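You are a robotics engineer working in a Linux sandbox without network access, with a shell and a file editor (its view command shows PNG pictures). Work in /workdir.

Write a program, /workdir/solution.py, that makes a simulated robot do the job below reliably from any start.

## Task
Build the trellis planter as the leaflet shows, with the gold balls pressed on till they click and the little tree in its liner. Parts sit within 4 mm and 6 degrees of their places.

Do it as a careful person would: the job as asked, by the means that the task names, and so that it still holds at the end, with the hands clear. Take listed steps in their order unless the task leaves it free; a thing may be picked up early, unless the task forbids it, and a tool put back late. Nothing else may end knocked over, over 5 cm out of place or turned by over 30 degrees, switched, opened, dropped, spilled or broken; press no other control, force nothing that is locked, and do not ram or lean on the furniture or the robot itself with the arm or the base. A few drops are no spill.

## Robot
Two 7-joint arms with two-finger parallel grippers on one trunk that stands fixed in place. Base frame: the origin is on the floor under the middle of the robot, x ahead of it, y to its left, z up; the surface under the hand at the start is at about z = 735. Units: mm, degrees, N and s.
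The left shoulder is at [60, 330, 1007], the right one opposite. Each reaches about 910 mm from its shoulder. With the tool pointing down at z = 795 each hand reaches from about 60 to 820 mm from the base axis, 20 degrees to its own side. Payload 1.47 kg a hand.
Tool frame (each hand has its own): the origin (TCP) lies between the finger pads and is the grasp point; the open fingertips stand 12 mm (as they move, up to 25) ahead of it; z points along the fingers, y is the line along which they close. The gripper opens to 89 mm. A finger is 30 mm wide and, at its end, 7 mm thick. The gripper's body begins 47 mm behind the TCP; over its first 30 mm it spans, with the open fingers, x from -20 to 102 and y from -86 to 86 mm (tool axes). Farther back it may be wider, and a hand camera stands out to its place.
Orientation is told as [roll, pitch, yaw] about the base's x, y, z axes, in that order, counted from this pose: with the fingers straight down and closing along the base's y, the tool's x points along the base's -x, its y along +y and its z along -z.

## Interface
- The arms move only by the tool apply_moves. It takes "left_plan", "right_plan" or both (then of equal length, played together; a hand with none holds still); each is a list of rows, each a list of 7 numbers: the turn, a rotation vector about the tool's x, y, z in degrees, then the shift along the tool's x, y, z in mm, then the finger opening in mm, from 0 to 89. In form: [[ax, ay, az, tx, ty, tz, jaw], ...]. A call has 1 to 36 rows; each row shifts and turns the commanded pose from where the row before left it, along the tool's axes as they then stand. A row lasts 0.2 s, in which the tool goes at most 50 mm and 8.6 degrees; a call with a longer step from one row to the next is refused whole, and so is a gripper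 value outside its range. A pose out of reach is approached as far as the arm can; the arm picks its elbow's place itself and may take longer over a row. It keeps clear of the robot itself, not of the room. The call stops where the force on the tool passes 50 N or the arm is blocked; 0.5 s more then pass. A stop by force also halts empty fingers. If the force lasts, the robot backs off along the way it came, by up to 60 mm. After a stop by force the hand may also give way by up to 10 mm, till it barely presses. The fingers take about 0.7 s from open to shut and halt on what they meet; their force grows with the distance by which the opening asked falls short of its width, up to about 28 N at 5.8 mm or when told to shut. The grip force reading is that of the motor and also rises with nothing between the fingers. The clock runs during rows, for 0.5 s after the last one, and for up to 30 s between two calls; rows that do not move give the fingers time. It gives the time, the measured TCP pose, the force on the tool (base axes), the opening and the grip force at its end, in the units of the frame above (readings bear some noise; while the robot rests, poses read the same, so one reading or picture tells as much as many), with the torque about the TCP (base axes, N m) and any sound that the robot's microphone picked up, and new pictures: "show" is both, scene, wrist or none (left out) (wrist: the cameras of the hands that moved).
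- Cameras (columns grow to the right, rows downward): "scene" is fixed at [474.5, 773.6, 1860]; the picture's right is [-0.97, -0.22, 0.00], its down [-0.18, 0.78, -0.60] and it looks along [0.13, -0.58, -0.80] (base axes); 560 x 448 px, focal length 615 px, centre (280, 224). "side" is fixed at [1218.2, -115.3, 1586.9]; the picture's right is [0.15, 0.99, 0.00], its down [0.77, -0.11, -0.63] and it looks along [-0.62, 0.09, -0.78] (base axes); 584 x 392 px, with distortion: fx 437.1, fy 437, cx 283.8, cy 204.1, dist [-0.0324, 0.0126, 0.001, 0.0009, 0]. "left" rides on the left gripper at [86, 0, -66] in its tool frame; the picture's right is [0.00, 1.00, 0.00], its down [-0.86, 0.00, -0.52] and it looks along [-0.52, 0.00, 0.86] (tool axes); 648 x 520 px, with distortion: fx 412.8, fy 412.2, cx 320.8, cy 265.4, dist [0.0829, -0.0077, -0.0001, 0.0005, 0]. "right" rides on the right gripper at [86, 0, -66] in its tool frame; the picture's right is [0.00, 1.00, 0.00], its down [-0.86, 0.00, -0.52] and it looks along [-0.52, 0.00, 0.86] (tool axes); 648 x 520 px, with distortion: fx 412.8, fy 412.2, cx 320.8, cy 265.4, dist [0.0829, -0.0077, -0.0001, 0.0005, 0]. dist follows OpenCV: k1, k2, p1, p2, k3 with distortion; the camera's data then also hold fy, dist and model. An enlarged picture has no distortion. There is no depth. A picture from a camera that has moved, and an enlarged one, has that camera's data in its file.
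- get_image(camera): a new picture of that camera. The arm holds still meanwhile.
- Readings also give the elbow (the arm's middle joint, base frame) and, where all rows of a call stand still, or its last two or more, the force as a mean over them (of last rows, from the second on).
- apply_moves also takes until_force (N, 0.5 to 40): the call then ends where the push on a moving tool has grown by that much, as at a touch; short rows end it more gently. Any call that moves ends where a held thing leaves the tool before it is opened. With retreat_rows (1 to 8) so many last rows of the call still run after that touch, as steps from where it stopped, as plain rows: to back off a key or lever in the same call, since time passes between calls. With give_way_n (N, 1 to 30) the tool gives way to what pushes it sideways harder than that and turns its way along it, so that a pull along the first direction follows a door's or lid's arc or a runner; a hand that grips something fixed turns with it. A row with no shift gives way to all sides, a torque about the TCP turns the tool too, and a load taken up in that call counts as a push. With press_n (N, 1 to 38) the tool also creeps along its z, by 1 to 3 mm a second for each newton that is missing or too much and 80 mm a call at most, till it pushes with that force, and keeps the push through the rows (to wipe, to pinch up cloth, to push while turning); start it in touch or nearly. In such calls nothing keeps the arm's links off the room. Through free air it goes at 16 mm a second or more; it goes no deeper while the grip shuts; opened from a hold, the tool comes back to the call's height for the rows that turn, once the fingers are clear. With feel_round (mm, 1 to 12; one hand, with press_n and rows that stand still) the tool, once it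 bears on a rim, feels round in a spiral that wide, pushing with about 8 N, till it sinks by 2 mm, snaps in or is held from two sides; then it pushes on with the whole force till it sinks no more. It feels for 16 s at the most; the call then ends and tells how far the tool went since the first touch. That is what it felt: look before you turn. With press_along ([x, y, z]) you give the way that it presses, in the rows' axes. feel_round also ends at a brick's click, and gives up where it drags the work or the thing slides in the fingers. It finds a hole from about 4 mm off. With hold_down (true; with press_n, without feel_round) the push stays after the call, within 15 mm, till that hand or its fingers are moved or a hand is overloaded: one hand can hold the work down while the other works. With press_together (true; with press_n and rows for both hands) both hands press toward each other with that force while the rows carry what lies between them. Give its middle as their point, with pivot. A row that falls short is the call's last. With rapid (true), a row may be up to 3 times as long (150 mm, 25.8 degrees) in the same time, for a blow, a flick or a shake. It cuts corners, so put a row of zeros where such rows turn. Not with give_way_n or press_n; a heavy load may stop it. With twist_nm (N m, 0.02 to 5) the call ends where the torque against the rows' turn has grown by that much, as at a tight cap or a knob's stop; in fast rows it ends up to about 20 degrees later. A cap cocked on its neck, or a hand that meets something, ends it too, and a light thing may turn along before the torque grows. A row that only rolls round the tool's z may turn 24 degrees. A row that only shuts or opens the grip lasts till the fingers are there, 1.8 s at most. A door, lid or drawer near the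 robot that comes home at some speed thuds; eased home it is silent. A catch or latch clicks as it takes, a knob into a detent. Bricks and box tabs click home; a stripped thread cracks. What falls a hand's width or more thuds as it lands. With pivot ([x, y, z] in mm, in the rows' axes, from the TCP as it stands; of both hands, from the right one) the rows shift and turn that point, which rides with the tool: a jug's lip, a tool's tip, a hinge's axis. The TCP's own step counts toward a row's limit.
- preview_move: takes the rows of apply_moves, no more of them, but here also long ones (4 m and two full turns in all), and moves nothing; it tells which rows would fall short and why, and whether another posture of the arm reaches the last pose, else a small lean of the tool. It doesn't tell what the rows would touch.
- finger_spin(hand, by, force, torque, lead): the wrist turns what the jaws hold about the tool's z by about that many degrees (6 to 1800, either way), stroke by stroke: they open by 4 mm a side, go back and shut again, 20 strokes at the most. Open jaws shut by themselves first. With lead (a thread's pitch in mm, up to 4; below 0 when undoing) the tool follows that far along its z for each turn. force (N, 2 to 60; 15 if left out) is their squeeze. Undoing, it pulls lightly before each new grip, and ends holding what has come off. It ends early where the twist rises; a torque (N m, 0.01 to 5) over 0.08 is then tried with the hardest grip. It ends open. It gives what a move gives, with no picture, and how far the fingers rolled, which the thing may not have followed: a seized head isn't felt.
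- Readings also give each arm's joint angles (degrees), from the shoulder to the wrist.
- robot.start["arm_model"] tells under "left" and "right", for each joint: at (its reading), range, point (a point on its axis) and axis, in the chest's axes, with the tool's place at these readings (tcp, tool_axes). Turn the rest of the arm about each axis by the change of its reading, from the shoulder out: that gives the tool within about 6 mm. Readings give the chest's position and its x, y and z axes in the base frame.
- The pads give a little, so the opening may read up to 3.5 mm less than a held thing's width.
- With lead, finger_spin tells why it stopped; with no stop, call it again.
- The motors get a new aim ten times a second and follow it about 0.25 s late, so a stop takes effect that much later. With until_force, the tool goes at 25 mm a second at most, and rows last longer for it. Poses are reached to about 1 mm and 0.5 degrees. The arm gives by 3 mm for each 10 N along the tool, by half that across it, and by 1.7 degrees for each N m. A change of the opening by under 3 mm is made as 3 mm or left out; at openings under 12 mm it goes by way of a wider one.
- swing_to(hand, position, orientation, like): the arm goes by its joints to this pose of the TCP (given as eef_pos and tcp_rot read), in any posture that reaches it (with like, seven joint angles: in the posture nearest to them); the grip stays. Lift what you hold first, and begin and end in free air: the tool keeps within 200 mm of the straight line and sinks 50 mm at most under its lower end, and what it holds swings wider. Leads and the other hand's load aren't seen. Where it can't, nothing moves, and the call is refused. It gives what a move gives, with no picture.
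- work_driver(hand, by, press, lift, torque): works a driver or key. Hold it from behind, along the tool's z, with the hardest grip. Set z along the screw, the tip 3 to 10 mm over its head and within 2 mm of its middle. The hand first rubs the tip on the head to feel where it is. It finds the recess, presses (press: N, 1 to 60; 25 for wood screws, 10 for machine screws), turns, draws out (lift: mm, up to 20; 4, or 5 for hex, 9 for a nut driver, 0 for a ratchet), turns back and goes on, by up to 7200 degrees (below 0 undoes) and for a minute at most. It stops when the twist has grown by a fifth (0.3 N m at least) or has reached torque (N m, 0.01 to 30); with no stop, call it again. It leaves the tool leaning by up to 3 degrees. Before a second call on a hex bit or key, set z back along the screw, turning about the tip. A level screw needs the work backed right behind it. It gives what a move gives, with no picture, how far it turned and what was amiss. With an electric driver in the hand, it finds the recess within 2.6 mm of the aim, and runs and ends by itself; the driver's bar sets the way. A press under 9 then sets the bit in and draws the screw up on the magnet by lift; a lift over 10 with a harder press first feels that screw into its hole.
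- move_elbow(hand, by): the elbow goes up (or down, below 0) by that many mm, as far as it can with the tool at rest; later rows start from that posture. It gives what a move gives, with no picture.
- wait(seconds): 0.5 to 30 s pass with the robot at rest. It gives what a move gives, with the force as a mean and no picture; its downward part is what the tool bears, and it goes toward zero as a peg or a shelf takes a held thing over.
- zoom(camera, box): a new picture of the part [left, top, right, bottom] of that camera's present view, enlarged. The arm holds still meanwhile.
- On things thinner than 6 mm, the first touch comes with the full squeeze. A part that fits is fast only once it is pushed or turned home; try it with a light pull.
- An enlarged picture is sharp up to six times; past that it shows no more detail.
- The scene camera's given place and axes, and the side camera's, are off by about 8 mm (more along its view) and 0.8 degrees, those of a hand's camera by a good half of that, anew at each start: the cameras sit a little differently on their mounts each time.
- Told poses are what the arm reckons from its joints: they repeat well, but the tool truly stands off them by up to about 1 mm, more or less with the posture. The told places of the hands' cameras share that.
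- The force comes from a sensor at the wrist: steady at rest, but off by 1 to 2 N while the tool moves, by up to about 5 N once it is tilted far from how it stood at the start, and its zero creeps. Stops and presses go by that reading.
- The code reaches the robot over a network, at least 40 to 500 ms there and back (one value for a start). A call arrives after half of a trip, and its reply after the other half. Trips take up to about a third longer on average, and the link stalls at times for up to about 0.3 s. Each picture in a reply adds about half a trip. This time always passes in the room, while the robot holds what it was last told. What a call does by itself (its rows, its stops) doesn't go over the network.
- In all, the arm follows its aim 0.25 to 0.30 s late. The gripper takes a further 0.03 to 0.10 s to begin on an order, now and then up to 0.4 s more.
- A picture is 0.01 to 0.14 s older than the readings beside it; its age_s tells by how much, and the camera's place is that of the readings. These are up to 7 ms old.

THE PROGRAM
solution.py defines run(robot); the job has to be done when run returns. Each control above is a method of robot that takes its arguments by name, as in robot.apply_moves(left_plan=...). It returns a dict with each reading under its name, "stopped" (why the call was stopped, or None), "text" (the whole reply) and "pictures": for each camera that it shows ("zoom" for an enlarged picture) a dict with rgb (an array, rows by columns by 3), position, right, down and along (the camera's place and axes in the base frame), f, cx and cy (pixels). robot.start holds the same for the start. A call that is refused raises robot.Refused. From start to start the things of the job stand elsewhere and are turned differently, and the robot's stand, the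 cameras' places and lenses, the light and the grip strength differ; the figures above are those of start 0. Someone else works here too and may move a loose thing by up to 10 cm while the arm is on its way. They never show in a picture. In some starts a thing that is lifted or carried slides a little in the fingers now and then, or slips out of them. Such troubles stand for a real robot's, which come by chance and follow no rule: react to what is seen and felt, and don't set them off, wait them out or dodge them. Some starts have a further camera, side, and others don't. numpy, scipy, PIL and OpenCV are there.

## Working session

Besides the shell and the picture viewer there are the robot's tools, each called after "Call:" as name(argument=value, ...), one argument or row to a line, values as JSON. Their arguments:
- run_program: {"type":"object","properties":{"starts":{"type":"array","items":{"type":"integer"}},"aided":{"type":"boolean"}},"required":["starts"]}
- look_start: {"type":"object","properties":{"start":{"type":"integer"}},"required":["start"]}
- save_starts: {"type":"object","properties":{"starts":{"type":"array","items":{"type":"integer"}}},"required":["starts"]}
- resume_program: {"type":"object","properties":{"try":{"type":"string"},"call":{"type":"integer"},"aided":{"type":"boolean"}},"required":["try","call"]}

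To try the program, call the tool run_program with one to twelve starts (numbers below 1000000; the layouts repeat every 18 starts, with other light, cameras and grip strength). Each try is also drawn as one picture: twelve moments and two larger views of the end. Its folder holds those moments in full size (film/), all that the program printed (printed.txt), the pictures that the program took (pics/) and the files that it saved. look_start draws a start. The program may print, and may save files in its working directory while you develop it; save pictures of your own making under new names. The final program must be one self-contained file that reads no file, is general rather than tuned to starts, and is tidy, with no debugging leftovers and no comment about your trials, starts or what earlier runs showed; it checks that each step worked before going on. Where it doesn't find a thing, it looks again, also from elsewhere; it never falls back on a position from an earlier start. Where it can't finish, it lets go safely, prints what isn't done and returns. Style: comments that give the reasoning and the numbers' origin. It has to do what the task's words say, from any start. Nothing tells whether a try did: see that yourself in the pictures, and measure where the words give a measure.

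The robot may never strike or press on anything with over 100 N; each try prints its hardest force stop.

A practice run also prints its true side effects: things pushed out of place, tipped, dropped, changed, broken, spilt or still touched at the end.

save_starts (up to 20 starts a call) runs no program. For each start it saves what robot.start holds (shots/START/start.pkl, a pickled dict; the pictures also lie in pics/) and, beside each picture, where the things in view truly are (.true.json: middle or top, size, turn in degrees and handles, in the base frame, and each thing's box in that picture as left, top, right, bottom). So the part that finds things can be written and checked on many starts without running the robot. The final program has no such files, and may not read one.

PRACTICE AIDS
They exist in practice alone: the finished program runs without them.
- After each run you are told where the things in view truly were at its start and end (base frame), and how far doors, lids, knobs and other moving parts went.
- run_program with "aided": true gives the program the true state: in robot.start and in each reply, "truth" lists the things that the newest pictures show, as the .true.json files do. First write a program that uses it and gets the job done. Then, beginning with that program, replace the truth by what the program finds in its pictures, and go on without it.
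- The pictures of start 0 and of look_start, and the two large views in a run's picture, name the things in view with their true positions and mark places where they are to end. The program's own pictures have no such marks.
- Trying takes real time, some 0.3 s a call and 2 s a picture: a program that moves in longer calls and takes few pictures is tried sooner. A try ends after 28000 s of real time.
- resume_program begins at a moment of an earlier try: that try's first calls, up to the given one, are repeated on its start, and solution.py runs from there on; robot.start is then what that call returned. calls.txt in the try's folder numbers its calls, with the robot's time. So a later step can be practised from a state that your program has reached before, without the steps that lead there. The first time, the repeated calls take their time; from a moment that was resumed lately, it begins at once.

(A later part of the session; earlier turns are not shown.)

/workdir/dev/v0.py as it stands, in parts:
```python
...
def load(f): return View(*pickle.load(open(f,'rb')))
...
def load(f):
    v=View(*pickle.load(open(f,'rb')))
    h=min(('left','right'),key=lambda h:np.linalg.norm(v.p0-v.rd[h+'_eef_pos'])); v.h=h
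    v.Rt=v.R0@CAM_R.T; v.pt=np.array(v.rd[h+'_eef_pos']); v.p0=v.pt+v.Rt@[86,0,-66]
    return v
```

```bash
mkdir -p /workdir/src; cd /workdir; cat > src/10_geometry.py <<'E'
import itertools

import cv2
import numpy as np
from scipy import ndimage
from scipy.spatial.transform import Rotation

# --------------------------------------------------------------------------
# Poses (4 x 4 matrices, mm and degrees)
# --------------------------------------------------------------------------

UP = np.array([0.0, 0.0, 1.0])


def pose(position=(0, 0, 0), turn=(0, 0, 0)):
    """The pose with this position and this rotation vector."""
    T = np.eye(4)
    T[:3, :3] = cv2.Rodrigues(np.radians(np.array(turn, float)))[0]
    T[:3, 3] = position
    return T


def spin(angle):
    return pose(turn=(0, 0, angle))


def inverse(T):
    out = np.eye(4)
    out[:3, :3] = T[:3, :3].T
    out[:3, 3] = -T[:3, :3].T @ T[:3, 3]
    return out


def carry(T, points):
    return np.asarray(points, float) @ T[:3, :3].T + T[:3, 3]


def shifted(T, by):
    out = T.copy()
    out[:3, 3] += by
    return out


def turned(T, turn, about):
    """T turned by a rotation vector about a point, both in T's parent frame."""
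    return pose(about, turn) @ shifted(T, -np.asarray(about, float))


def turn_between(A, B):
    """The rotation vector, in the parent frame, that turns A's axes into B's."""
    return Rotation.from_matrix(B[:3, :3] @ A[:3, :3].T).as_rotvec(degrees=True)


def length(v):
    return float(np.linalg.norm(v))


def unit(v):
    v = np.asarray(v, float)
    return v / np.maximum(np.linalg.norm(v, axis=-1, keepdims=True), 1e-9)


def angle(a, b):
    return float(np.degrees(np.arccos(np.clip(unit(a) @ unit(b), -1, 1))))


def heading(v):
    return float(np.degrees(np.arctan2(v[1], v[0])))


def wrapped(a, period=360):
    return (a + period / 2) % period - period / 2


def lean_to(axis):
    """The shortest rotation vector that turns the vertical into this axis."""
    return unit([-axis[1], axis[0], 0]) * angle(UP, axis)


FINGERS_DOWN = np.diag([-1.0, 1.0, -1.0, 1.0])   # the tool at roll, pitch, yaw 0


def tool_pose(position, yaw, tilt=0.0, roll=0.0):
    """A tool pose from the robot's angles; tilt (its pitch) turns about the closing line."""
    return (pose(position, (0, 0, yaw)) @ pose(turn=(0, tilt, 0))
            @ pose(turn=(roll, 0, 0)) @ FINGERS_DOWN)


E
cat > src/20_arm.py <<'E'
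# --------------------------------------------------------------------------
# The arms
# --------------------------------------------------------------------------

# Link lengths, worked out from the joint points of robot.start["arm_model"].
UPPER_ARM, FOREARM, WRIST_OFFSET, HAND_LENGTH = 297.7, 351.2, 76.0, 247.0
STRETCH = 641.0         # shoulder to wrist; 8 mm short of the straight arm
WIDE_OPEN = 89.0
CAMERA = pose((86, 0, -66), (0, -31.15, 0)) @ spin(90)   # as told, in the tool frame


class Trouble(Exception):
    """A step did not work out; the message says what was seen or felt."""


def fingertip(opening):
    """How far the tips stand ahead of the TCP: they swing on 55 mm links from 12 to 25 mm."""
    return float(np.sqrt(55.0 ** 2 - (opening / 2 - 9.0) ** 2)) - 30.0


class Arm:
    """One arm. It keeps track of the commanded pose, since rows count from that."""

    def __init__(self, robot, name):
        self.robot, self.name = robot, name
        self.side = 1 if name == "left" else -1
        self.reply = start = robot.start
        self.shoulder = (np.array(start["chest position"])
                         + np.array(start["arm_model"][name]["point"][0]) @ start["chest axes"])
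        self.rest = tool_pose(self.shoulder + [340, 90 * self.side, 60], 180)
        self.aim = self.tool
        self.jaw = WIDE_OPEN
        self.camera = CAMERA            # replaced by the calibration
        self.bias = np.zeros(3)         # makes the two arms agree on where the base is

    bias = np.zeros(3)

    def reading(self, what):
        return self.reply[f"{self.name}_{what}"]

    @property
    def tool(self):
        roll, pitch, yaw = self.reading("tcp_rot")
        return tool_pose(self.reading("eef_pos") + self.bias, yaw, pitch, roll)

    @property
    def force(self):
        return np.array(self.reading("contact_force"), float)

    @property
    def width(self):
        return float(self.reading("width"))

    def posture(self, T):
        """With the elbow up: stretch, bend of the wrist, roll of the hand, wrist and elbow."""
        along = T[:3, 2]
        flange = T[:3, 3] - HAND_LENGTH * along
        fore = unit(flange - self.shoulder)
        for _ in range(3):
            outward = unit(fore - (fore @ along) * along)
            wrist = flange - WRIST_OFFSET * outward
            stretch = length(wrist - self.shoulder)
            line = (wrist - self.shoulder) / stretch
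            a = min((stretch ** 2 + UPPER_ARM ** 2 - FOREARM ** 2) / (2 * stretch), UPPER_ARM)
            elbow = (self.shoulder + a * line
                     + np.sqrt(UPPER_ARM ** 2 - a * a) * unit(UP - line[2] * line))
            fore = unit(wrist - elbow)
        bend = angle(fore, along) * np.sign(outward @ (line + UP))
        return stretch, bend, heading(outward @ T[:3, :3]), wrist, elbow

    def strain(self, T):
        """0 for an easy pose, rising toward the arm's limits, infinite beyond them."""
        stretch, bend, roll, _, _ = self.posture(T)
        # A straight wrist is singular, and the last joint ends at 175 degrees.
        if not 230 < stretch < STRETCH or not 20 < bend < 125 or abs(roll) > 150:
            return np.inf
        return (max(stretch - 610, 0) / 25 + max(35 - bend, 0) / 15
                + max(abs(roll) - 120, 0) / 30)

    def within_reach(self, T):
        """T, drawn toward the shoulder as far as the arm needs."""
        for _ in range(4):
            excess = self.posture(T)[0] - STRETCH
            if excess <= 0:
                break
            T = shifted(T, unit((self.shoulder - T[:3, 3]) * [1, 1, 0]) * (1.2 * excess + 1))
        return T

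    def sweep(self, A, B):
        """Poses from A to B, with the hand rolling round the way that its last joint allows."""
        ends = []
        for T in (A, B):
            lean = lean_to(-T[:3, 2])
            yaw = heading(-(pose(turn=-lean) @ T)[:3, 0])
            near = heading(T[:3, 3] - self.shoulder) + 180 + self.posture(T)[2]
            ends.append(np.r_[T[:3, 3], lean, near + wrapped(yaw - near)])
        change = ends[1] - ends[0]
        count = int(max(length(change[:3]) / 30, length(change[3:]) / 7.5)) + 1
        steps = (ends[0] + change * (i + 1) / count for i in range(count))
        return [pose(s[:3], s[3:6]) @ spin(s[6]) @ FINGERS_DOWN for s in steps]

    def follow(self, path, step=45.0, settle=2, **options):
        """Go through these poses, at most step mm a row. Tells why it stopped, or None."""
        poses = [self.aim]
        for goal in path:
            start, turn = poses[-1], turn_between(poses[-1], goal)
            shift = goal[:3, 3] - start[:3, 3]
            count = int(max(length(shift) / step, length(turn) / 8.4)) + 1
            for part in np.arange(1, count + 1) / count:
                poses.append(shifted(turned(start, turn * part, start[:3, 3]), shift * part))
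        poses += [poses[-1]] * settle
        for first in range(0, len(poses) - 1, 36):      # a call takes 36 rows
            stopped = self.play(poses[first:first + 37], **options)
            if stopped:
                return stopped
        return None

    def play(self, poses, **options):
        rows = []
        for A, B in zip(poses, poses[1:]):
            move = inverse(A) @ B
            rows.append([*turn_between(np.eye(4), move).tolist(), *move[:3, 3].tolist(), self.jaw])
        self.reply = self.robot.apply_moves(**{f"{self.name}_plan": rows}, **options)
        self.aim = poses[-1]
        stopped, here = self.reply["stopped"], self.tool
        if stopped and "asked" in stopped:
            # After a touch the commanded pose lies on the path, as far along as the tool got.
            dense = [shifted(A, (B - A)[:3, 3] * part) for A, B in zip(poses, poses[1:])
                     for part in np.linspace(0, 1, 30)]
            self.aim = min(dense, key=lambda T: length((T - here)[:3, 3]))
        elif stopped or length((self.aim - here)[:3, 3]) > 20:
            self.aim = here
            stopped = stopped or "the arm fell short"
        return stopped

    def go(self, T, **options):
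        return self.follow([T], **options)

    def set_jaw(self, opening):
        self.jaw = float(opening)
        self.go(self.aim, settle=0)

    def swing_to_rest(self):
        """To the rest pose, in the elbow-up posture with the hand's roll in mid range."""
        self.reply = self.robot.swing_to(
            hand=self.name, position=(self.rest[:3, 3] - self.bias).tolist(),
            orientation=[0, 0, 180], like=[-15, -20, 0, 120, 0, 80, -15])
        self.aim = self.tool if self.reply["stopped"] else self.rest


E
cat > src/30_parts.py <<'E'
# --------------------------------------------------------------------------
# The kit. Sizes were measured in close-ups from the calibrated hand cameras.
# A part's frame has its origin in the middle of its foot and z along its axis;
# the base's lies in the middle of its top.
# --------------------------------------------------------------------------

CORNER = 58.0                       # sockets, pins and rim holes, from the middle
CORNERS = [(CORNER * a, CORNER * b) for a in (1, -1) for b in (1, -1)]
BASE_HALF, BASE_THICK, SOCKET_HALF = 74.0, 22.0, 7.3
POST_HALF, TENON, POST_TOP, PIN_TOP = 10.5, 16.0, 116.0, 136.0
PANEL_HALF, PANEL_FACE, PANEL_TOP = 51.0, 2.3, 98.0
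RIM_HALF, RIM_INNER, RIM_THICK = 72.0, 49.0, 9.0
BALL_RADIUS, BALL_MIDDLE, NECK_RADIUS = 12.0, 21.0, 7.8
LINER_RADIUS, LINER_WALL, LINER_TOP = 44.0, 3.0, 120.0
POT_RADIUS, POT_TOP, CROWN_RADIUS, CROWN_MIDDLE = 39.0, 93.0, 28.0, 190.0
BOARD_THICK = 10.0
WALL_TOP = POST_TOP - TENON         # where the rim lies, above the base


def box(middle, half):
    return "box", np.array(middle, float), np.array(half, float)


def drum(radius, low, high):
    return "drum", np.array([0, 0, (low + high) / 2]), np.array([radius, (high - low) / 2])


def globe(radius, height):
    return "globe", np.array([0, 0, height], float), np.array([radius], float)


RIM_BAR, BAR_HALF = (RIM_HALF + RIM_INNER) / 2, (RIM_HALF - RIM_INNER) / 2
SOLIDS = {
    "base": [box((0, 0, -BASE_THICK / 2), (BASE_HALF, BASE_HALF, BASE_THICK / 2))],
    "post": [box((0, 0, TENON + WALL_TOP / 2), (POST_HALF, POST_HALF, WALL_TOP / 2)),
             drum(3.5, 0, PIN_TOP)],
    "panel": [box((0, 0, PANEL_TOP / 2), (PANEL_HALF, PANEL_FACE, PANEL_TOP / 2))],
    "rim": [box((x * RIM_BAR, y * RIM_BAR, RIM_THICK / 2),
                (BAR_HALF if x else RIM_HALF, BAR_HALF if y else RIM_HALF, RIM_THICK / 2))
            for x, y in ((1, 0), (-1, 0), (0, 1), (0, -1))],
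    "ball": [globe(BALL_RADIUS, BALL_MIDDLE), drum(NECK_RADIUS, 0, 12)],
    "liner": [drum(LINER_RADIUS, 0, LINER_TOP)],
    "tree": [drum(POT_RADIUS, 0, POT_TOP + 8), drum(6, 0, CROWN_MIDDLE),
             globe(CROWN_RADIUS, CROWN_MIDDLE)],
    "post rack": [box((0, 0, 8), (14, 26, 8))],
    "panel rack": [box((0, 0, 8), (60, 9.5, 8))],
    "sleepers": [box((0, y, 7), (72, 5, 7)) for y in (-36, 36)],
}

# Where each kind goes, in the base's frame, in the leaflet's order.
SEATS = {
    "post": [pose((x, y, -TENON)) for x, y in CORNERS],
    "panel": [spin(a) @ pose((0, CORNER, 0)) for a in (0, 90, 180, 270)],
    "rim": [pose((0, 0, WALL_TOP))],
    "ball": [pose((x, y, WALL_TOP + RIM_THICK)) for x, y in CORNERS],
    "liner": [pose()],
    "tree": [pose((0, 0, LINER_WALL))],
}
# Turns about its axis that leave a part the same (round ones: the steps that are tried).
SAME_AFTER = {"post": 90, "panel": 180, "rim": 90, "ball": 30, "liner": 45, "tree": 30}
# Height above its seat at which a part first meets the planter.
ENTRY = {"post": TENON, "panel": WALL_TOP, "rim": PIN_TOP - POST_TOP,
         "ball": PIN_TOP - POST_TOP - RIM_THICK, "liner": WALL_TOP + RIM_THICK,
         "tree": LINER_TOP - LINER_WALL}


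class Thing:
    def __init__(self, kind, T):
        self.kind, self.pose = kind, T
        self.seat = None        # its pose in the base's frame, once it is built in

    @property
    def position(self):
        return self.pose[:3, 3]

    @property
    def tilt(self):
        return angle(self.pose[:3, 2], UP)

    def distance(self, points):
        """From each point to the thing's surface, negative inside."""
        local = carry(inverse(self.pose), points)
        nearest = np.inf
        for shape, middle, half in SOLIDS[self.kind]:
            q = local - middle
            if shape == "drum":
                q = np.stack([np.hypot(q[..., 0], q[..., 1]), q[..., 2]], -1)
            elif shape == "globe":
                q = np.linalg.norm(q, axis=-1, keepdims=True)
            q = np.abs(q) - half
            nearest = np.minimum(nearest, np.linalg.norm(np.maximum(q, 0), axis=-1)
                                 + np.minimum(q.max(-1), 0))
        return nearest


def beads(a, b, radius, count):
    """A string of spheres (x, y, z, radius) from a to b."""
    return np.c_[np.linspace(a, b, count), np.full(count, float(radius))]


def part_spheres(kind):
    """Spheres that cover a carried part."""
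    if kind == "post":
        return beads((0, 0, 10), (0, 0, 122), 14, 8)
    if kind == "panel":
        return np.vstack([beads((-47, 0, z), (47, 0, z), 6, 10) for z in (4, 26, 48, 70, 92)])
    if kind == "rim":
        return np.vstack([beads(*carry(spin(a), [(-66, y, 4.5), (66, y, 4.5)]), 7, 12)
                          for a in (0, 90, 180, 270) for y in (55, 66)])
    if kind == "ball":
        return np.array([[0, 0, BALL_MIDDLE, BALL_RADIUS], [0, 0, 7, 9]])
    radius, top = (LINER_RADIUS, LINER_TOP) if kind == "liner" else (POT_RADIUS, POT_TOP)
    wall = [beads(*carry(spin(a), [(radius - 9, 0, 9), (radius - 9, 0, top - 9)]), 11, 4)
            for a in range(0, 360, 30)]
    crown = [[0, 0, CROWN_MIDDLE, CROWN_RADIUS]] if kind == "tree" else []
    return np.vstack(wall + [[0, 0, 26, 28]] + crown)


def hand_spheres(opening):
    """Spheres that cover the fingers, and those that cover the rest of the hand.

    The sizes are the told ones, filled in from pictures that one hand took of the other.
    """
    tip, y = fingertip(opening), opening / 2
    finger = np.vstack(
        [beads((-12, y + 3.5, tip - z), (12, y + 3.5, tip - z), 3.6, 6) for z in (3.3, 9, 18, 30)]
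        + [beads((-5, y + 8, tip - z), (5, y + 8, tip - z), 7, 2) for z in (17, 28)])
    link = beads((0, y + 12, tip - 43), (0, 0.73 * y + 42, tip - 68 - 0.27 * y), 13, 4)
    rest = np.vstack([link, beads((0, 14, -72), (0, 30, -72), 29, 2), [[0, 20, -115, 38]]])
    middle = np.vstack([[[88, 0, -82, 21], [58, 0, -105, 14], [-38, 0, -98, 28]],   # camera, block
                        beads((0, 0, -155), (0, 0, -250), 44, 3)])
    mirror = np.array([1, -1, 1, 1])
    return np.vstack([finger, finger * mirror]), np.vstack([rest, rest * mirror, middle])


class Grip:
    """A way to hold a part: the tool's pose in the part's frame, and the jaw's openings."""

    def __init__(self, point, yaw, tilt, width, depth, play, roll=0.0):
        # The point lies between the pads, depth mm behind the fingertips.
        self.pose = tool_pose(point, yaw, tilt, roll) @ pose((0, 0, depth - fingertip(width)))
        self.point, self.tilt = np.array(point, float), tilt
        self.width, self.opening = width, min(width + 2 * play, WIDE_OPEN)


def grips(kind):
    """All ways to hold a kind of part from above.

    The tool may tilt about its closing line: the pads still lie flat on the part, and the
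    arm reaches some 4 mm farther for each degree.
    """
    tilts = (0, 10, -10, 20, -20, 30, -30, 40, -40)
    if kind == "post":
        return [Grip((0, 0, POST_TOP - 20), yaw, tilt, 2 * POST_HALF, 17, 6)
                for yaw in range(0, 360, 90) for tilt in tilts]
    if kind == "panel":
        return [Grip((0, 0, PANEL_TOP - 16), yaw, tilt, 2 * PANEL_FACE, 17, 10)
                for yaw in (0, 180) for tilt in tilts]
    if kind == "rim":       # across the middle of one bar
        return [Grip(carry(spin(bar), (0, RIM_BAR, RIM_THICK / 2)), bar + flip, tilt,
                     2 * BAR_HALF, 9, 3.5)
                for bar in range(0, 360, 90) for flip in (0, 180) for tilt in tilts]
    if kind == "ball":
        return [Grip((0, 0, BALL_MIDDLE), yaw, tilt, 2 * BALL_RADIUS, 10, 7)
                for yaw in range(0, 360, 15) for tilt in tilts]
    if kind == "liner":     # it is as wide as the open jaws, so by its wall
        return [Grip(carry(spin(at), (0, LINER_RADIUS - 1.7, LINER_TOP - 11)), at + flip, tilt,
                     LINER_WALL, 11, 7)
                for at in range(0, 360, 15) for flip in (0, 180) for tilt in tilts[:7]]
    # The tree hangs straight from its crown, and the hand stays clear of the planter.
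    return [Grip((0, 0, CROWN_MIDDLE), yaw, tilt, 52, 16, 20)
            for yaw in range(0, 360, 15) for tilt in tilts]


E
cat > src/40_plan.py <<'E'
# --------------------------------------------------------------------------
# Keeping clear of things
# --------------------------------------------------------------------------

class Bench:
    """What is known to stand on the table, and how to move among it."""

    def __init__(self):
        self.things = []
        self.base = None
        self.table = 735.0      # as told; measured once the base is found

    @property
    def board(self):
        return self.table + BOARD_THICK

    def all(self, kind):
        return [thing for thing in self.things if thing.kind == kind]

    def loose(self, kind):
        return [thing for thing in self.all(kind) if thing.seat is None]

    def free_seats(self, kind):
        taken = [thing.seat[:3, 3] for thing in self.all(kind) if thing.seat is not None]
        return [seat for seat in SEATS[kind] if all(length(seat[:3, 3] - p) > 10 for p in taken)]

    def gaps(self, spheres, skip=None, table=True):
        """How far each sphere is from the nearest thing."""
        middles = spheres[..., :3]
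        low, high = middles.reshape(-1, 3).min(0), middles.reshape(-1, 3).max(0)
        nearest = middles[..., 2] - self.table if table else np.full(middles.shape[:-1], 999.0)
        for thing in self.things:
            if thing is not skip and length(np.clip(thing.position, low, high) - thing.position) < 300:
                nearest = np.minimum(nearest, thing.distance(middles))
        return nearest - spheres[..., 3]

    def arm_spheres(self, arm, poses, opening):
        """For each tool pose: the fingers' spheres, and those of hand and forearm."""
        fingers, hand = (posed(poses, spheres) for spheres in hand_spheres(opening))
        forearms = [beads(*arm.posture(T)[3:], 55, 6) for T in poses]
        return fingers, np.concatenate([hand, forearms], axis=1)

    def room(self, arm, poses, opening, skip=None):
        """The least gap round the hand at these poses. Fingers are known best: the rest counts 4 less."""
        fingers, hand = self.arm_spheres(arm, poses, opening)
        return min(self.gaps(fingers, skip).min(), self.gaps(hand, skip).min() - 4)

    def route(self, arm, goal, load=None):
        """Poses that lead to goal: up, across and down, no higher than it takes.

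        load is the carried thing and its pose in the tool's frame.
        """
        start = arm.aim
        lowest = max(start[2, 3], goal[2, 3])
        best, best_lack = None, np.inf
        for rise, back in sorted(itertools.product(range(0, 301, 30), (0, 80, 160)), key=sum):
            over_start, over_goal = (
                arm.within_reach(shifted(T, UP * (lowest + rise - T[2, 3]))) for T in (start, goal))
            across = arm.sweep(over_start, over_goal)
            bow = np.sin(np.pi * np.arange(1, len(across) + 1) / len(across))
            across = [arm.within_reach(shifted(T, (-back * b, 0, 0))) for T, b in zip(across, bow)]
            # A corner is named twice, so that the lagging arm does not cut it.
            path = ([start] + arm.sweep(start, over_start) + [over_start] + across
                    + [over_goal] + arm.sweep(over_goal, goal))
            spheres = list(self.arm_spheres(arm, path, max(arm.jaw, arm.width)))
            if load:
                spheres.append(posed([T @ load[1] for T in path], part_spheres(load[0].kind)))
            gap = self.gaps(np.concatenate(spheres, axis=1), load and load[0]).min(1)
            # 20 mm all along, except near the ends, where the work itself is closer.
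            wanted = np.full(len(path), 20.0)
            for end in (0, -1):
                away = [length((T - path[end])[:2, 3]) + length(turn_between(T, path[end]))
                        for T in path]
                wanted = np.minimum(wanted, min(gap[end] - 1, 8) + 0.2 * np.array(away))
            lack = (wanted - gap).max()
            if lack < best_lack:
                best, best_lack = path[1:], lack
            if lack <= 0:
                break
        if best_lack > 8:
            raise Trouble("no clear way for the arm")
        return best


def posed(poses, spheres):
    """The spheres carried to each of the poses."""
    return np.array([np.c_[carry(T, spheres[:, :3]), spheres[:, 3]] for T in poses])


def backed(T, by):
    """The tool drawn back along its fingers."""
    return T @ pose((0, 0, -by))


class Plan:
    """Which arm takes which thing how, and to which pose."""

    def __init__(self, cost, arm, thing, grip, lean, goal):
        self.cost, self.arm, self.thing, self.grip = cost, arm, thing, grip
        self.lean, self.goal = lean, goal

    @property
    def pick(self):
        return self.thing.pose @ self.lean @ self.grip.pose


def tightness(room):
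    return np.inf if room < 0.5 else max(12 - room, 0) / 6


def best_plan(bench, arms, thing, goal, entry):
    """The easiest way to bring a thing to goal, coming down on it from entry mm; or None."""
    leans = [(0.0, np.eye(4))]
    if thing.kind == "panel" and thing.tilt < 10:
        # In its rack's slot (6.2 wide, 16 deep) a panel rocks 5.5 degrees: 30 mm more reach.
        upright = inverse(thing.pose) @ turned(thing.pose, -lean_to(thing.pose[:3, 2]),
                                               carry(thing.pose, (0, 0, 8)))
        leans += [(1.5, upright @ turned(np.eye(4), (a, 0, 0), (0, 0, 8))) for a in (-5.5, 5.5)]
    picks = []
    for arm, grip, (extra, lean) in itertools.product(arms, grips(thing.kind), leans):
        T = thing.pose @ lean @ grip.pose
        slant = angle(-T[:3, 2], UP)
        if slant < 56:
            cost = extra + slant / 40 + abs(grip.tilt) / 40 + arm.strain(T)
            if cost < np.inf and arm.strain(shifted(T, 30 * (thing.pose @ lean)[:3, 2]
                                                    if thing.tilt < 10 else 30 * UP)) < np.inf:
                picks.append((cost, len(picks), arm, grip, lean, T))
    best, places = None, {}
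    for cost, _, arm, grip, lean, T in sorted(picks):
        if best and cost >= best.cost:
            break
        cost += tightness(bench.room(arm, [backed(T, d) for d in (0, 12, 25, 45, 70)]
                                     + [shifted(T, 30 * UP)], grip.opening, thing))
        if cost == np.inf:
            continue
        # Round parts: count the turns from the grip, so that places are shared between grips.
        first = -heading(grip.pose[:3, 1]) if SAME_AFTER[thing.kind] < 90 else 0
        for turn in range(0, 360, SAME_AFTER[thing.kind]):
            end = goal @ spin(first + turn)
            P = end @ grip.pose
            key = (arm.name, (P.round(2) + 0.0).tobytes())
            if key not in places:
                places[key] = max(arm.strain(P), arm.strain(shifted(P, UP * entry)))
                if places[key] < np.inf:
                    way = [shifted(P, UP * h) for h in np.linspace(0, entry, 6)]
                    way += [backed(P, d) for d in (15, 30, 50)]
                    places[key] += tightness(bench.room(arm, way, grip.width + 8, thing))
            if cost + places[key] < (best.cost if best else np.inf):
                best = Plan(cost + places[key], arm, thing, grip, lean, end)
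    return best


E
cat > dev/dbg.py <<'E'

import pickle as _pk, time as _tm
np.set_printoptions(precision=1,suppress=True,linewidth=220)
class Spy:
    """development: logs every call and keeps the truth"""
    def __init__(s,robot):
        s.r=robot; s.start=robot.start; s.Refused=robot.Refused; s.n=0; s.truth=robot.start.get('truth'); s.f=open('log.txt','w'); s.time=0
    def log(s,*a): print(*a,file=s.f,flush=True)
    def __getattr__(s,name):
        def call(**kw):
            s.n+=1
            try: o=getattr(s.r,name)(**kw)
            except s.r.Refused as e:
                s.log(s.n,name,'REFUSED',e); raise
            s.truth=o.get('truth',s.truth)
            h=kw.get('hand') or ('left' if 'left_plan' in kw else 'right' if 'right_plan' in kw else None)
            if h and 'time_s' in o:
                s.time=o['time_s']
                ex={k:v for k,v in o.items() if not k.startswith(('left_','right_','chest','stopped')) and 'joints allow' not in k and k not in('text','pictures','truth','time_s')}
                s.log(s.n,name[:5],h[0],o['time_s'],len(kw.get(h+'_plan',[])),o[h+'_eef_pos'],o[h+'_tcp_rot'],'F',o[h+'_contact_force'],o[h+'_ft_torque'],'w',o[h+'_width'],o[h+'_finger_force'],'q',np.round(o[h+'_joint angles']).astype(int),(o['stopped'] or '').replace("the force on the tool changed by as much as was asked; the commanded pose now lies on the row's line, as far along as the tool got",'TOUCH'),ex or '')
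            return o
        return call
E
cat > dev/exp1.py <<'E'
NAMES={'grooved post':('post',68),'trellis panel':('panel',49),'planter rim':('rim',4.0),'zinc liner':('liner',60),'silk box tree':('tree',108),'ball finial':('ball',16)}
def run(robot):
    robot=Spy(robot); log=robot.log
    arms=[Arm(robot,'left'),Arm(robot,'right')]; bench=Bench()
    for t in robot.start['truth']:
        if t['name'] in NAMES and t['tilt']<10:
            k,h=NAMES[t['name']]; th=Thing(k,pose(np.array(t['centre'])-[0,0,h],(0,0,t['yaw']))); th.name=t['name']; bench.things.append(th)
            if k in('post','panel'): bench.things.append(Thing(k+' rack',pose(th.position,(0,0,0 if k=='post' else 90))))
    y0=bench.all('rim')[0].position[1]
    bench.base=Thing('base',pose((615,y0,767))); bench.things.append(bench.base)
    for a in arms: a.swing_to_rest()
    def shot(a,tag,**kw):
        a.reply=robot.wait(seconds=0.5); o=robot.get_image(camera=a.name)
        _pk.dump((o['pictures'][a.name],{k:v for k,v in a.reply.items() if k!='pictures'},dict(hand=a.name,truth=o['truth'],things=[(t.kind,t.pose) for t in bench.things],**kw)),open(f'{robot.n:03d}_{tag}.pkl','wb'))
    def true(th,p):
        c=[t for t in robot.truth if t['name']==th.name]
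        if c:
            t=min(c,key=lambda t:length(t['centre']-p)); return t['centre']-p,t['yaw'],t['tilt']
        return np.zeros(3),None,None
    def use(a):
        for b in arms:
            if b is not a and length((b.aim-b.rest)[:3,3])>5: b.follow(bench.route(b,b.rest)); b.swing_to_rest()
    for a in arms:
        use(a)
        for i,(yaw,tilt) in enumerate([(180,10),(180-a.side*90,0),(180-a.side*160,0)]):
            T=backed(tool_pose((615,y0,767),yaw,tilt)@pose((20,0,0)),115); a.follow(bench.route(a,a.within_reach(T))); shot(a,'cal')
    for kind in SEATS:
        while bench.loose(kind):
            t0=_tm.time()
            table={(i,j):best_plan(bench,arms,th,bench.base.pose@s,ENTRY[kind]+(50 if kind in('liner','tree') else 12)) for i,th in enumerate(bench.loose(kind)) for j,s in enumerate(bench.free_seats(kind))}
            n=len(bench.loose(kind))
            perm=min(itertools.permutations(range(len(bench.free_seats(kind))),n),key=lambda p:sum(table[i,j].cost if table[i,j] else 99 for i,j in enumerate(p)))
            ps=[table[i,j] for i,j in enumerate(perm) if table[i,j]]
            if not ps: print('no plan',kind); break
            plan=min(ps,key=lambda p:p.cost); a,th,g=plan.arm,plan.thing,plan.grip; mid=(0,0,NAMES[th.name][1])
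            log('PLAN',kind,a.name,th.position,'->',plan.goal[:3,3],'tilt',g.tilt,'cost',round(plan.cost,2),'cpu',round(_tm.time()-t0,1))
            try:
                use(a); a.jaw=float(g.opening)
                a.follow(bench.route(a,backed(plan.pick,75))); shot(a,kind+'_pre',pose=th.pose)
                d=true(th,carry(th.pose,mid)); log('pre',d)
                if length(d[0])>3:
                    print('MOVED',kind,d); th.pose=pose(th.position+d[0],(0,0,d[1])); continue
                a.go(backed(plan.pick,45),settle=0)
                if kind=='rim':
                    low=(plan.pick[2,3]+fingertip(g.width)*plan.pick[2,2]-15*abs(plan.pick[2,0]))
                    up=UP*(th.position[2]+1.2-low); out=unit(th.pose[:3,:3]@(g.point*[1,1,0]))*7
                    a.go(shifted(plan.pick,up),step=5,until_force=6); a.set_jaw(0); a.go(shifted(a.aim,out),step=3); a.set_jaw(g.opening); th.pose=shifted(th.pose,out)
                a.go(plan.pick,step=5,until_force=8); a.set_jaw(0)
                held=inverse(g.pose)
                a.go(shifted(a.aim,30*(th.pose@plan.lean)[:3,2]),step=6); shot(a,kind+'_lift',held=held); log('lift',true(th,carry(a.tool@held,mid)))
                P=plan.goal@g.pose
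                a.follow(bench.route(a,shifted(P,UP*(ENTRY[kind]+10)),(th,held))); shot(a,kind+'_hover',held=held,goal=plan.goal)
                d=true(th,carry(a.tool@held,mid)); log('hover',d)
                if length(d[0])>2.5 or (d[2] or 0)>1: print('SLIP',kind,d,a.width)
                if length(d[0])>15: raise Trouble('lost')
                if length(d[0])>2.5: P=shifted(P,-d[0])
                st=a.go(shifted(P,UP*max(ENTRY[kind]-10,-3)),step=1.5,until_force=4,settle=0)
                if not st and ENTRY[kind]>30: st=a.go(shifted(P,UP*8),step=5,until_force=5,settle=0)
                if not st: st=a.go(shifted(P,-UP*4),step=1.2,until_force=4)
                log('down to',a.tool[2,3]-P[2,3])
                if kind=='ball':
                    for i in range(6):
                        a.go(shifted(a.aim,-UP*1.5),step=1)
                        if a.force[2]>24: break
                    a.go(shifted(P,UP*(a.tool[2,3]-P[2,3])))
                shot(a,kind+'_in',held=held,goal=plan.goal)
                a.set_jaw(max(g.width+8,12) if kind!='tree' else 80); a.go(backed(a.aim,50),step=12); th.pose=plan.goal; th.seat=inverse(bench.base.pose)@plan.goal
                shot(a,kind+'_done',goal=plan.goal); d=true(th,carry(th.pose,mid)); log('done',d)
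                if length(d[0])>2.5: print('BAD',kind,d)
            except Trouble as e:
                print('TROUBLE',kind,e); log('TROUBLE',e); return
E
cat src/[1-4]*.py dev/dbg.py dev/exp1.py > solution.py
cat > dev/fake.py <<'E'
import sys,pickle,json,glob,time,os; sys.path.insert(0,'/workdir')
import numpy as np, solution as S
from scipy.spatial.transform import Rotation
class Fake:
    class Refused(Exception): pass
    def __init__(s,n):
        s.start=pickle.load(open(f'/workdir/shots/{n}/start.pkl','rb')); th={}
        for f in glob.glob(f'/workdir/shots/{n}/pics/*.true.json'):
            for t in json.load(open(f))['things']: th[(t['name'],tuple(t['centre']))]=t
        s.start['truth']=list(th.values()); s.T={h:S.tool_pose(s.start[h+'_eef_pos'],0) for h in('left','right')}; s.o=dict(s.start)
    def rd(s):
        s.o=dict(s.o)
        for h,T in s.T.items(): s.o[h+'_eef_pos']=T[:3,3].round(1).tolist(); s.o[h+'_tcp_rot']=Rotation.from_matrix((T@S.FINGERS_DOWN)[:3,:3]).as_euler('xyz',degrees=True).round(1).tolist()
        return s.o
    def apply_moves(s,left_plan=None,right_plan=None,**k):
        for h,p in(('left',left_plan),('right',right_plan)):
            for r in p or []:
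                assert S.length(r[:3])<=8.6 and S.length(r[3:6])<=50
                s.T[h]=s.T[h]@S.pose(r[3:6],r[:3]); s.o[h+'_width']=r[6]; s.o['time_s']+=.2
        s.o['time_s']+=.8
        return s.rd()
    def swing_to(s,hand,position,orientation,like): s.T[hand]=S.tool_pose(position,orientation[2]); return s.rd()
    def wait(s,**k): return s.rd()
    def get_image(s,camera): return {'pictures':{camera:None},'truth':s.start['truth']}
os.makedirs('/tmp/fake',exist_ok=True); os.chdir('/tmp/fake')
for n in sys.argv[1:]:
    f=Fake(int(n)); t=time.time(); S.run(f); print('start',n,'robot time',f.o['time_s'],'cpu',time.time()-t); os.system('grep PLAN log.txt')
E
python3 dev/fake.py 0 6 1
```

```text
PLAN post right [ 560. -234.  745.] -> [673. -68. 751.] tilt 0 cost 0.0 cpu 0.7
PLAN post right [ 560. -282.  745.] -> [673. -52. 751.] tilt 0 cost 0.0 cpu 0.4
PLAN post right [ 560. -238.  745.] -> [557.  32. 751.] tilt 0 cost 0.0 cpu 1.1
SLIP post (array([-113., -114.,  -32.]), -90.0, 0) 0.0
TROUBLE post lost
start 0 robot time 59.000000000000185 cpu 0.963454008102417
SLIP post (array([-113., -230.,  -32.]), -90.0, 0) 0.0
TROUBLE post lost
start 6 robot time 56.80000000000017 cpu 0.5142607688903809
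SLIP post (array([   3., -114.,  -32.]), -90.0, 0) 0.0
TROUBLE post lost
start 1 robot time 57.00000000000017 cpu 1.3057060241699219
```

```bash
cd /workdir; sed -i "s/return {'pictures':{camera:None},'truth':s.start\['truth'\]}/return {'pictures':{camera:None},'truth':[]}/" dev/fake.py; python3 -u dev/fake.py 0 6 1
```

```text
no plan rim
start 0 robot time 545.799999999992 cpu 10.87242078781128
PLAN post right [ 560. -234.  745.] -> [673. -68. 751.] tilt 0 cost 0.0 cpu 0.8
PLAN post right [ 560. -286.  745.] -> [557.  48. 751.] tilt 0 cost 0.0 cpu 0.3
PLAN post right [ 560. -338.  745.] -> [557. -68. 751.] tilt 0 cost 0.0 cpu 0.2
PLAN post left [ 560. -182.  745.] -> [673.  48. 751.] tilt 10 cost 0.7 cpu 0.1
PLAN panel left [625. 270. 745.] -> [615.  48. 767.] tilt 0 cost 0.0 cpu 0.6
PLAN panel left [683. 270. 745.] -> [557. -10. 767.] tilt 0 cost 0.0 cpu 0.4
PLAN panel left [741. 270. 745.] -> [673. -10. 767.] tilt -20 cost 1.37 cpu 0.2
PLAN panel left [799. 270. 745.] -> [615. -68. 767.] tilt 10 cost 3.06 cpu 0.0
PLAN ball left [523. 337. 745.] -> [557.  48. 876.] tilt 0 cost 0.0 cpu 3.0
PLAN ball left [681. 132. 745.] -> [557. -68. 876.] tilt 0 cost 0.0 cpu 1.8
PLAN ball right [533. 143. 745.] -> [673. -68. 876.] tilt 0 cost 0.24 cpu 0.9
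PLAN ball left [828.  94. 745.] -> [673.  48. 876.] tilt 30 cost 3.17 cpu 0.2
PLAN liner right [ 660. -194.  745.] -> [615. -10. 767.] tilt 0 cost 1.72 cpu 1.1
PLAN tree right [ 760. -327.  745.] -> [615. -10. 770.] tilt 20 cost 1.0 cpu 0.1
start 6 robot time 563.3999999999944 cpu 14.420307397842407
PLAN post right [ 560. -282.  745.] -> [673. -52. 751.] tilt 0 cost 0.0 cpu 0.4
PLAN post right [ 560. -334.  745.] -> [ 673. -168.  751.] tilt 0 cost 0.0 cpu 0.2
PLAN post right [ 560. -386.  745.] -> [557. -52. 751.] tilt 0 cost 0.0 cpu 0.1
PLAN post right [ 560. -438.  745.] -> [ 557. -168.  751.] tilt 0 cost 0.0 cpu 0.0
PLAN panel left [683. 170. 745.] -> [615. -52. 767.] tilt 10 cost 0.5 cpu 1.0
PLAN panel left [741. 170. 745.] -> [ 557. -110.  767.] tilt 10 cost 0.85 cpu 0.5
PLAN panel right [625. 170. 745.] -> [ 673. -110.  767.] tilt 20 cost 1.69 cpu 0.3
PLAN panel left [799. 170. 745.] -> [ 615. -168.  767.] tilt 20 cost 4.67 cpu 0.0
PLAN rim right [ 794. -110.  759.] -> [ 615. -110.  867.] tilt 10 cost 1.6 cpu 0.1
PLAN ball left [682.  51. 745.] -> [557. -52. 876.] tilt 0 cost 0.16 cpu 5.6
PLAN ball right [601.   1. 745.] -> [ 557. -168.  876.] tilt -20 cost 1.88 cpu 3.5
PLAN ball left [771.   9. 745.] -> [673. -52. 876.] tilt 20 cost 2.11 cpu 0.6
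PLAN liner right [ 697. -266.  745.] -> [ 615. -110.  767.] tilt 0 cost 1.95 cpu 1.0
PLAN tree right [ 779. -430.  745.] -> [ 615. -110.  770.] tilt 20 cost 1.0 cpu 0.1
no plan liner
start 1 robot time 529.3999999999899 cpu 12.511063575744629
PLAN post right [ 560. -238.  745.] -> [557.  32. 751.] tilt 0 cost 0.0 cpu 1.1
PLAN post left [560. -82. 745.] -> [673. 148. 751.] tilt 0 cost 0.11 cpu 0.7
PLAN post right [ 560. -186.  745.] -> [557. 148. 751.] tilt 10 cost 0.5 cpu 0.4
PLAN post left [ 560. -134.  745.] -> [673.  32. 751.] tilt -10 cost 1.11 cpu 0.1
PLAN panel left [625. 370. 745.] -> [615. 148. 767.] tilt 0 cost 0.0 cpu 0.5
PLAN panel left [683. 370. 745.] -> [557.  90. 767.] tilt 0 cost 0.0 cpu 0.3
PLAN panel left [741. 370. 745.] -> [615.  32. 767.] tilt 0 cost 0.03 cpu 0.2
PLAN panel left [799. 370. 745.] -> [673.  90. 767.] tilt 0 cost 3.03 cpu 0.0
PLAN rim left [794.  90. 759.] -> [615.  90. 867.] tilt 10 cost 1.79 cpu 0.1
PLAN ball left [720. 273. 745.] -> [557. 148. 876.] tilt 0 cost 0.16 cpu 3.8
PLAN ball left [663. 266. 745.] -> [557.  32. 876.] tilt 0 cost 0.16 cpu 2.3
PLAN ball left [680. 218. 745.] -> [673. 148. 876.] tilt -10 cost 0.9 cpu 1.1
PLAN ball left [764. 231. 745.] -> [673.  32. 876.] tilt 10 cost 0.95 cpu 0.1
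PLAN tree left [667. -64. 745.] -> [615.  90. 770.] tilt 20 cost 1.0 cpu 0.2
```

```bash
cd /workdir; cat > dev/t2.py <<'E'
import sys; sys.path.insert(0,'/workdir')
from solution import *
import pickle
class F: start=pickle.load(open('shots/0/start.pkl','rb'))
a=Arm(F,'right'); l=Arm(F,'left')
for t in (0,10,15,20,25,30,40):
    print(t,a.posture(tool_pose((790,-70,778),180,t))[:3],a.posture(tool_pose((750,-100,870),180+18,t))[:3])
print(l.posture(tool_pose((700,-10,810),0,-40))[:3],l.posture(tool_pose((683.2,-10.4,900.5),0,0))[:3],l.posture(tool_pose((740,-10,850),-15,-20))[:3])
E
python3 dev/t2.py
```

```text
0 (699.1705619750353, np.float64(91.45063838189172), -19.58767761097027) (660.5286528369172, np.float64(99.55992694280604), -0.4175117356558479)
10 (659.6898851170945, np.float64(80.78900618305434), -20.932558313729736) (616.6355818973983, np.float64(71.99681154305298), -0.4587486698798674)
15 (641.3532428602718, np.float64(67.22654455258807), -22.645656288746007) (595.6364398351585, np.float64(61.46410312049233), -0.4976508657967373)
20 (624.2749424836728, np.float64(55.14385346695751), -25.17162816813294) (575.5901856324904, np.float64(51.73472635690174), -0.5516840347888703)
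25 (608.7120208147683, np.float64(45.4917934500393), -28.490637796430832) (556.7603048141448, np.float64(42.42747648229996), -0.6271145317344724)
30 (594.9591337546975, np.float64(37.01308903478207), -32.99115521783451) (539.4247324460393, np.float64(33.37778826604431), -0.7351493281979425)
40 (574.2087488430643, np.float64(23.239966582020994), -46.99021707310009) (510.3829326172166, np.float64(15.781125550040235), -1.122785137385961)
(531.5565532320975, np.float64(26.929020857812702), -116.01194660588745) (649.5993210031872, np.float64(102.46395319565939), -151.3457633000374) (608.2875336280765, np.float64(56.55228918496745), -165.23317885587804)
```

```bash
cd /workdir; python3 - <<'E'
import re
p='src/40_plan.py'; s=open(p).read()
s=s.replace('''    def __init__(self, cost, arm, thing, grip, lean, goal):
        self.cost, self.arm, self.thing, self.grip = cost, arm, thing, grip
        self.lean, self.goal = lean, goal
''','''    def __init__(self, cost, arm, thing, grip, lean, way_in, goal, way_out):
        self.cost, self.arm, self.thing, self.grip = cost, arm, thing, grip
        self.lean, self.way_in, self.goal, self.way_out = lean, way_in, goal, way_out
''')
s=s.replace('''def tightness(room):
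    return np.inf if room < 0.5 else max(12 - room, 0) / 6
''','''def access(bench, arm, T, opening, rise, thing):
    """How tight it is for the hand at T and up to rise above it, and its best way in or out.

    The way, straight up or back along the fingers, always lies in the plane of the pads.
    """
    rooms = []
    for way in (-T[:3, 2], unit(UP - T[2, 1] * T[:3, 1])):
        poses = [shifted(T, UP * h) for h in np.linspace(0, rise, 2 + int(rise / 30))]
        poses += [shifted(T, way * d) for d in (12, 25, 45, 70)]
        rooms.append((min(bench.room(arm, poses, opening, thing), 12), way))
        if rooms[0][0] == 12:
            break
    room, way = max(rooms, key=lambda r: r[0])
    return (np.inf if room < 0.5 else (12 - room) / 6), way
''')
s=s.replace('''        cost += tightness(bench.room(arm, [backed(T, d) for d in (0, 12, 25, 45, 70)]
                                     + [shifted(T, 30 * UP)], grip.opening, thing))
        if cost == np.inf:
            continue
''','''        tight, way_in = access(bench, arm, T, grip.opening, 30, thing)
        if tight == np.inf:
            continue
''')
a=s.index('            if key not in places:'); b=s.index('    return best\n\n\n',a)
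s=s[:a]+'''            if key not in places:
                strain = max(arm.strain(P), arm.strain(shifted(P, UP * entry)))
                places[key] = (strain, 0, None) if strain == np.inf else (
                    strain, *access(bench, arm, P, grip.release, entry, thing))
            total = cost + tight + sum(places[key][:2])
            if total < (best.cost if best else np.inf):
                best = Plan(total, arm, thing, grip, lean, way_in, end, places[key][2])
'''+s[b:]
open(p,'w').write(s)
p='src/30_parts.py'; s=open(p).read()
s=s.replace('''        self.width, self.opening = width, min(width + 2 * play, WIDE_OPEN)
''','''        self.width, self.opening = width, min(width + 2 * play, WIDE_OPEN)
        self.release = width + 9 if play < 15 else self.opening
''').replace('LINER_TOP - 11)','LINER_TOP - 9)').replace('LINER_WALL, 11, 7)','LINER_WALL, 8, 7)')
open(p,'w').write(s)
p='dev/exp1.py'; s=open(p).read()
s=s.replace('backed(plan.pick,75)','shifted(plan.pick,plan.way_in*70)').replace('backed(plan.pick,45)','shifted(plan.pick,plan.way_in*45)').replace('backed(a.aim,50)','shifted(a.aim,plan.way_out*65)')
open(p,'w').write(s)
E
cat src/[1-4]*.py dev/dbg.py dev/exp1.py > solution.py;  python3 -u dev/fake.py 0 1 2 4 5 7| grep -v "post\|panel\|ball"
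```

```text
start 0 robot time 593.1999999999983 cpu 18.783636331558228
PLAN rim right [794. -10. 759.] -> [615. -10. 867.] tilt 20 cost 3.02 cpu 0.2
PLAN liner right [ 660. -194.  745.] -> [615. -10. 767.] tilt 30 cost 3.4 cpu 2.0
PLAN tree right [ 760. -327.  745.] -> [615. -10. 770.] tilt 20 cost 1.0 cpu 0.2
start 1 robot time 578.7999999999973 cpu 19.046380281448364
PLAN rim left [794.  90. 759.] -> [615.  90. 867.] tilt 10 cost 1.71 cpu 0.1
PLAN liner right [792. -85. 745.] -> [615.  90. 767.] tilt 30 cost 3.47 cpu 0.6
PLAN tree left [667. -64. 745.] -> [615.  90. 770.] tilt 20 cost 1.0 cpu 0.3
start 2 robot time 576.1999999999965 cpu 32.54665803909302
PLAN rim right [794. -10. 759.] -> [615. -10. 867.] tilt 20 cost 3.03 cpu 0.2
PLAN liner right [ 705. -164.  745.] -> [615. -10. 767.] tilt 30 cost 3.4 cpu 1.5
PLAN tree right [ 648. -339.  745.] -> [615. -10. 770.] tilt 20 cost 1.0 cpu 0.3
start 4 robot time 546.3999999999918 cpu 25.999594688415527
PLAN rim right [794. -10. 759.] -> [615. -10. 867.] tilt 20 cost 3.02 cpu 0.2
PLAN liner right [ 834. -167.  745.] -> [615. -10. 767.] tilt 30 cost 3.4 cpu 0.5
PLAN tree right [ 693. -364.  745.] -> [615. -10. 770.] tilt 20 cost 1.0 cpu 0.2
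start 5 robot time 595.2000000000004 cpu 27.849491596221924
PLAN rim left [794.  90. 759.] -> [615.  90. 867.] tilt 10 cost 1.71 cpu 0.1
PLAN liner right [ 814. -130.  745.] -> [615.  90. 767.] tilt 30 cost 3.48 cpu 0.4
PLAN tree left [ 640. -136.  745.] -> [615.  90. 770.] tilt 20 cost 1.0 cpu 0.3
start 7 robot time 579.9999999999974 cpu 23.68880844116211
PLAN rim right [794. -10. 759.] -> [615. -10. 867.] tilt 20 cost 3.02 cpu 0.2
PLAN liner right [ 701. -160.  745.] -> [615. -10. 767.] tilt 30 cost 3.4 cpu 1.4
PLAN tree right [ 735. -342.  745.] -> [615. -10. 770.] tilt 20 cost 1.0 cpu 0.2
```

Call:
run_program(
  starts=[0,1],
  aided=true,
)

```text
start 0: the program ran to its end; ended at 734 s after 366 calls; force stops 0; side effects: tp panel1 on the floor; tp ball2 on the floor; picture: runs/005_start0/film.png
truly, at the start (base frame, mm): grooved post middle [560.0, -182.0, 813.0], turned -90.0 degrees; grooved post middle [560.0, -234.0, 813.0], turned -90.0 degrees; grooved post middle [560.0, -286.0, 813.0], turned -90.0 degrees; grooved post middle [560.0, -338.0, 813.0], turned -90.0 degrees; trellis panel middle [625.0, 270.0, 794.0], turned -90.0 degrees; trellis panel middle [683.0, 270.0, 794.0], turned -90.0 degrees; trellis panel middle [741.0, 270.0, 794.0], turned -90.0 degrees; trellis panel middle [799.0, 270.0, 794.0], turned -90.0 degrees; planter rim middle [794.0, -10.0, 763.0], turned -90.0 degrees; zinc liner middle [660.0, -194.0, 805.0], turned 127.0 degrees; silk box tree middle [760.0, -327.0, 853.0], turned -78.0 degrees; ball finial middle [523.0, 337.0, 761.0], turned -166.0 degrees; ball finial middle [533.0, 143.0, 761.0], turned 107.0 degrees; ball finial middle [681.0, 132.0, 761.0], turned -64.0 degrees; ball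 finial middle [828.0, 94.0, 761.0], turned -58.0 degrees; planter base middle [615.0, -10.0, 756.0], turned -90.0 degrees
truly, at the end (base frame, mm): grooved post middle [637.0, 121.0, 764.0], turned 90.0 degrees; grooved post middle [673.0, -68.0, 819.0], turned 89.0 degrees; grooved post middle [557.0, 48.0, 819.0], turned -180.0 degrees; grooved post middle [557.0, -68.0, 819.0], turned 90.0 degrees; trellis panel middle [629.0, 98.0, 781.0], turned 167.0 degrees; trellis panel middle [333.0, -4.0, 7.0], turned 57.0 degrees; trellis panel middle [675.0, -9.0, 816.0], turned -92.0 degrees; trellis panel middle [609.0, -106.0, 769.0], turned 56.0 degrees; planter rim middle [615.0, -10.0, 872.0], turned 0.0 degrees; zinc liner middle [614.0, -8.0, 830.0], turned 136.0 degrees; silk box tree middle [617.0, -3.0, 882.0], turned -29.0 degrees; ball finial middle [557.0, 48.0, 894.0], turned -96.0 degrees; ball finial middle [751.0, -5.0, 756.0], turned -63.0 degrees; ball finial middle [345.0, 468.0, 16.0], turned 49.0 degrees; ball finial middle [676.0, 49.0, 892.0], turned -136.0 degrees; planter base middle [615.0, -10.0, 756.0], turned -90.0 degrees
BAD post (array([-19.,  73., -55.]), 90.0, 100)
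SLIP panel (array([ 2.9, -0.7,  0.7]), -180.0, 1) 4.9
SLIP panel (array([ 0.5, -2.7,  1.4]), 90.0, 0) 4.9
BAD panel (array([ 0.,  7., 73.]), 92.0, 28)
SLIP panel (array([0.6, 3.1, 1.1]), -90.0, 0) 4.9
SLIP panel (array([-2.7, -0.4, -0.4]), -1.0, 0) 4.9
BAD panel (array([ 9., -2., 78.]), 2.0, 26)
BAD rim (array([-1.,  4., 21.]), 0.0, 2)
BAD ball (array([ 2., -3., 20.]), -91.0, 0)
MOVED ball (array([15., 17., -5.]), -50.0, 87)
SLIP ball (array([1.9, 0.2, 0.4]), -137.0, 84) 34.4
BAD ball (array([ 1.,  0., 69.]), -137.0, 84)
BAD ball (array([ 0.,  1., 21.]), -135.0, 0)
BAD liner (array([-6., -3.,  3.]), 141.0, 4)
BAD tree (array([2., 7., 4.]), -29.0, 4)

start 1: the program ran to its end; ended at 546 s after 304 calls; force stops 0; side effects: tp panel1 on the floor; picture: runs/005_start1/film.png
truly, at the start (base frame, mm): grooved post middle [560.0, -82.0, 813.0], turned -90.0 degrees; grooved post middle [560.0, -134.0, 813.0], turned -90.0 degrees; grooved post middle [560.0, -186.0, 813.0], turned -90.0 degrees; grooved post middle [560.0, -238.0, 813.0], turned -90.0 degrees; trellis panel middle [625.0, 370.0, 794.0], turned -90.0 degrees; trellis panel middle [683.0, 370.0, 794.0], turned -90.0 degrees; trellis panel middle [741.0, 370.0, 794.0], turned -90.0 degrees; trellis panel middle [799.0, 370.0, 794.0], turned -90.0 degrees; planter rim middle [794.0, 90.0, 763.0], turned -90.0 degrees; zinc liner middle [792.0, -85.0, 805.0], turned -47.0 degrees; silk box tree middle [667.0, -64.0, 853.0], turned 108.0 degrees; ball finial middle [680.0, 218.0, 761.0], turned -133.0 degrees; ball finial middle [720.0, 273.0, 761.0], turned 69.0 degrees; ball finial middle [663.0, 266.0, 761.0], turned 67.0 degrees; ball finial middle [764.0, 231.0, 761.0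], turned -62.0 degrees; planter base middle [615.0, 90.0, 756.0], turned -90.0 degrees
truly, at the end (base frame, mm): grooved post middle [673.0, 148.0, 819.0], turned 0.0 degrees; grooved post middle [673.0, 32.0, 819.0], turned -90.0 degrees; grooved post middle [557.0, 148.0, 819.0], turned -180.0 degrees; grooved post middle [558.0, 32.0, 819.0], turned -180.0 degrees; trellis panel middle [616.0, 148.0, 816.0], turned -180.0 degrees; trellis panel middle [367.0, 179.0, 7.0], turned 42.0 degrees; trellis panel middle [659.0, -16.0, 794.0], turned -163.0 degrees; trellis panel middle [604.0, 76.0, 769.0], turned -40.0 degrees; planter rim middle [615.0, 90.0, 872.0], turned 180.0 degrees; zinc liner middle [792.0, -85.0, 805.0], turned -47.0 degrees; silk box tree middle [667.0, -64.0, 853.0], turned 108.0 degrees; ball finial middle [673.0, 147.0, 894.0], turned -119.0 degrees; ball finial middle [557.0, 147.0, 894.0], turned -121.0 degrees; ball finial middle [558.0, 32.0, 894.0], turned -27.0 degrees; ball finial middle [708.0, 271.0, 756.0], turned 171.0 degrees; planter kit board middle [695.0, 90.0, 748.0], turned -90.0 degrees
BAD panel (array([ 0.,  7., 74.]), 90.0, 27)
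BAD panel (array([ 9., -3., 78.]), -178.0, 26)
BAD panel (array([ 1.,  6., 76.]), -89.0, 30)
SLIP rim (array([ 0.1, -1. ,  4.9]), -180.0, 4) 23.1
SLIP ball (array([-0.1, -2. ,  1.6]), -121.0, 0) 23.5
SLIP ball (array([-90.5, -80.7,   2.2]), -119.0, 0) 0.0
TROUBLE ball lost
```

```bash
cd /workdir; ls -l --time-style=full-iso runs/*/printed.txt | tail -2
```

```text
-rw-r--r-- 1 agent agent   706 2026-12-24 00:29:25.733276171 +0000 runs/005_start0/printed.txt
-rw-r--r-- 1 agent agent   319 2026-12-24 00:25:08.317457565 +0000 runs/005_start1/printed.txt
```

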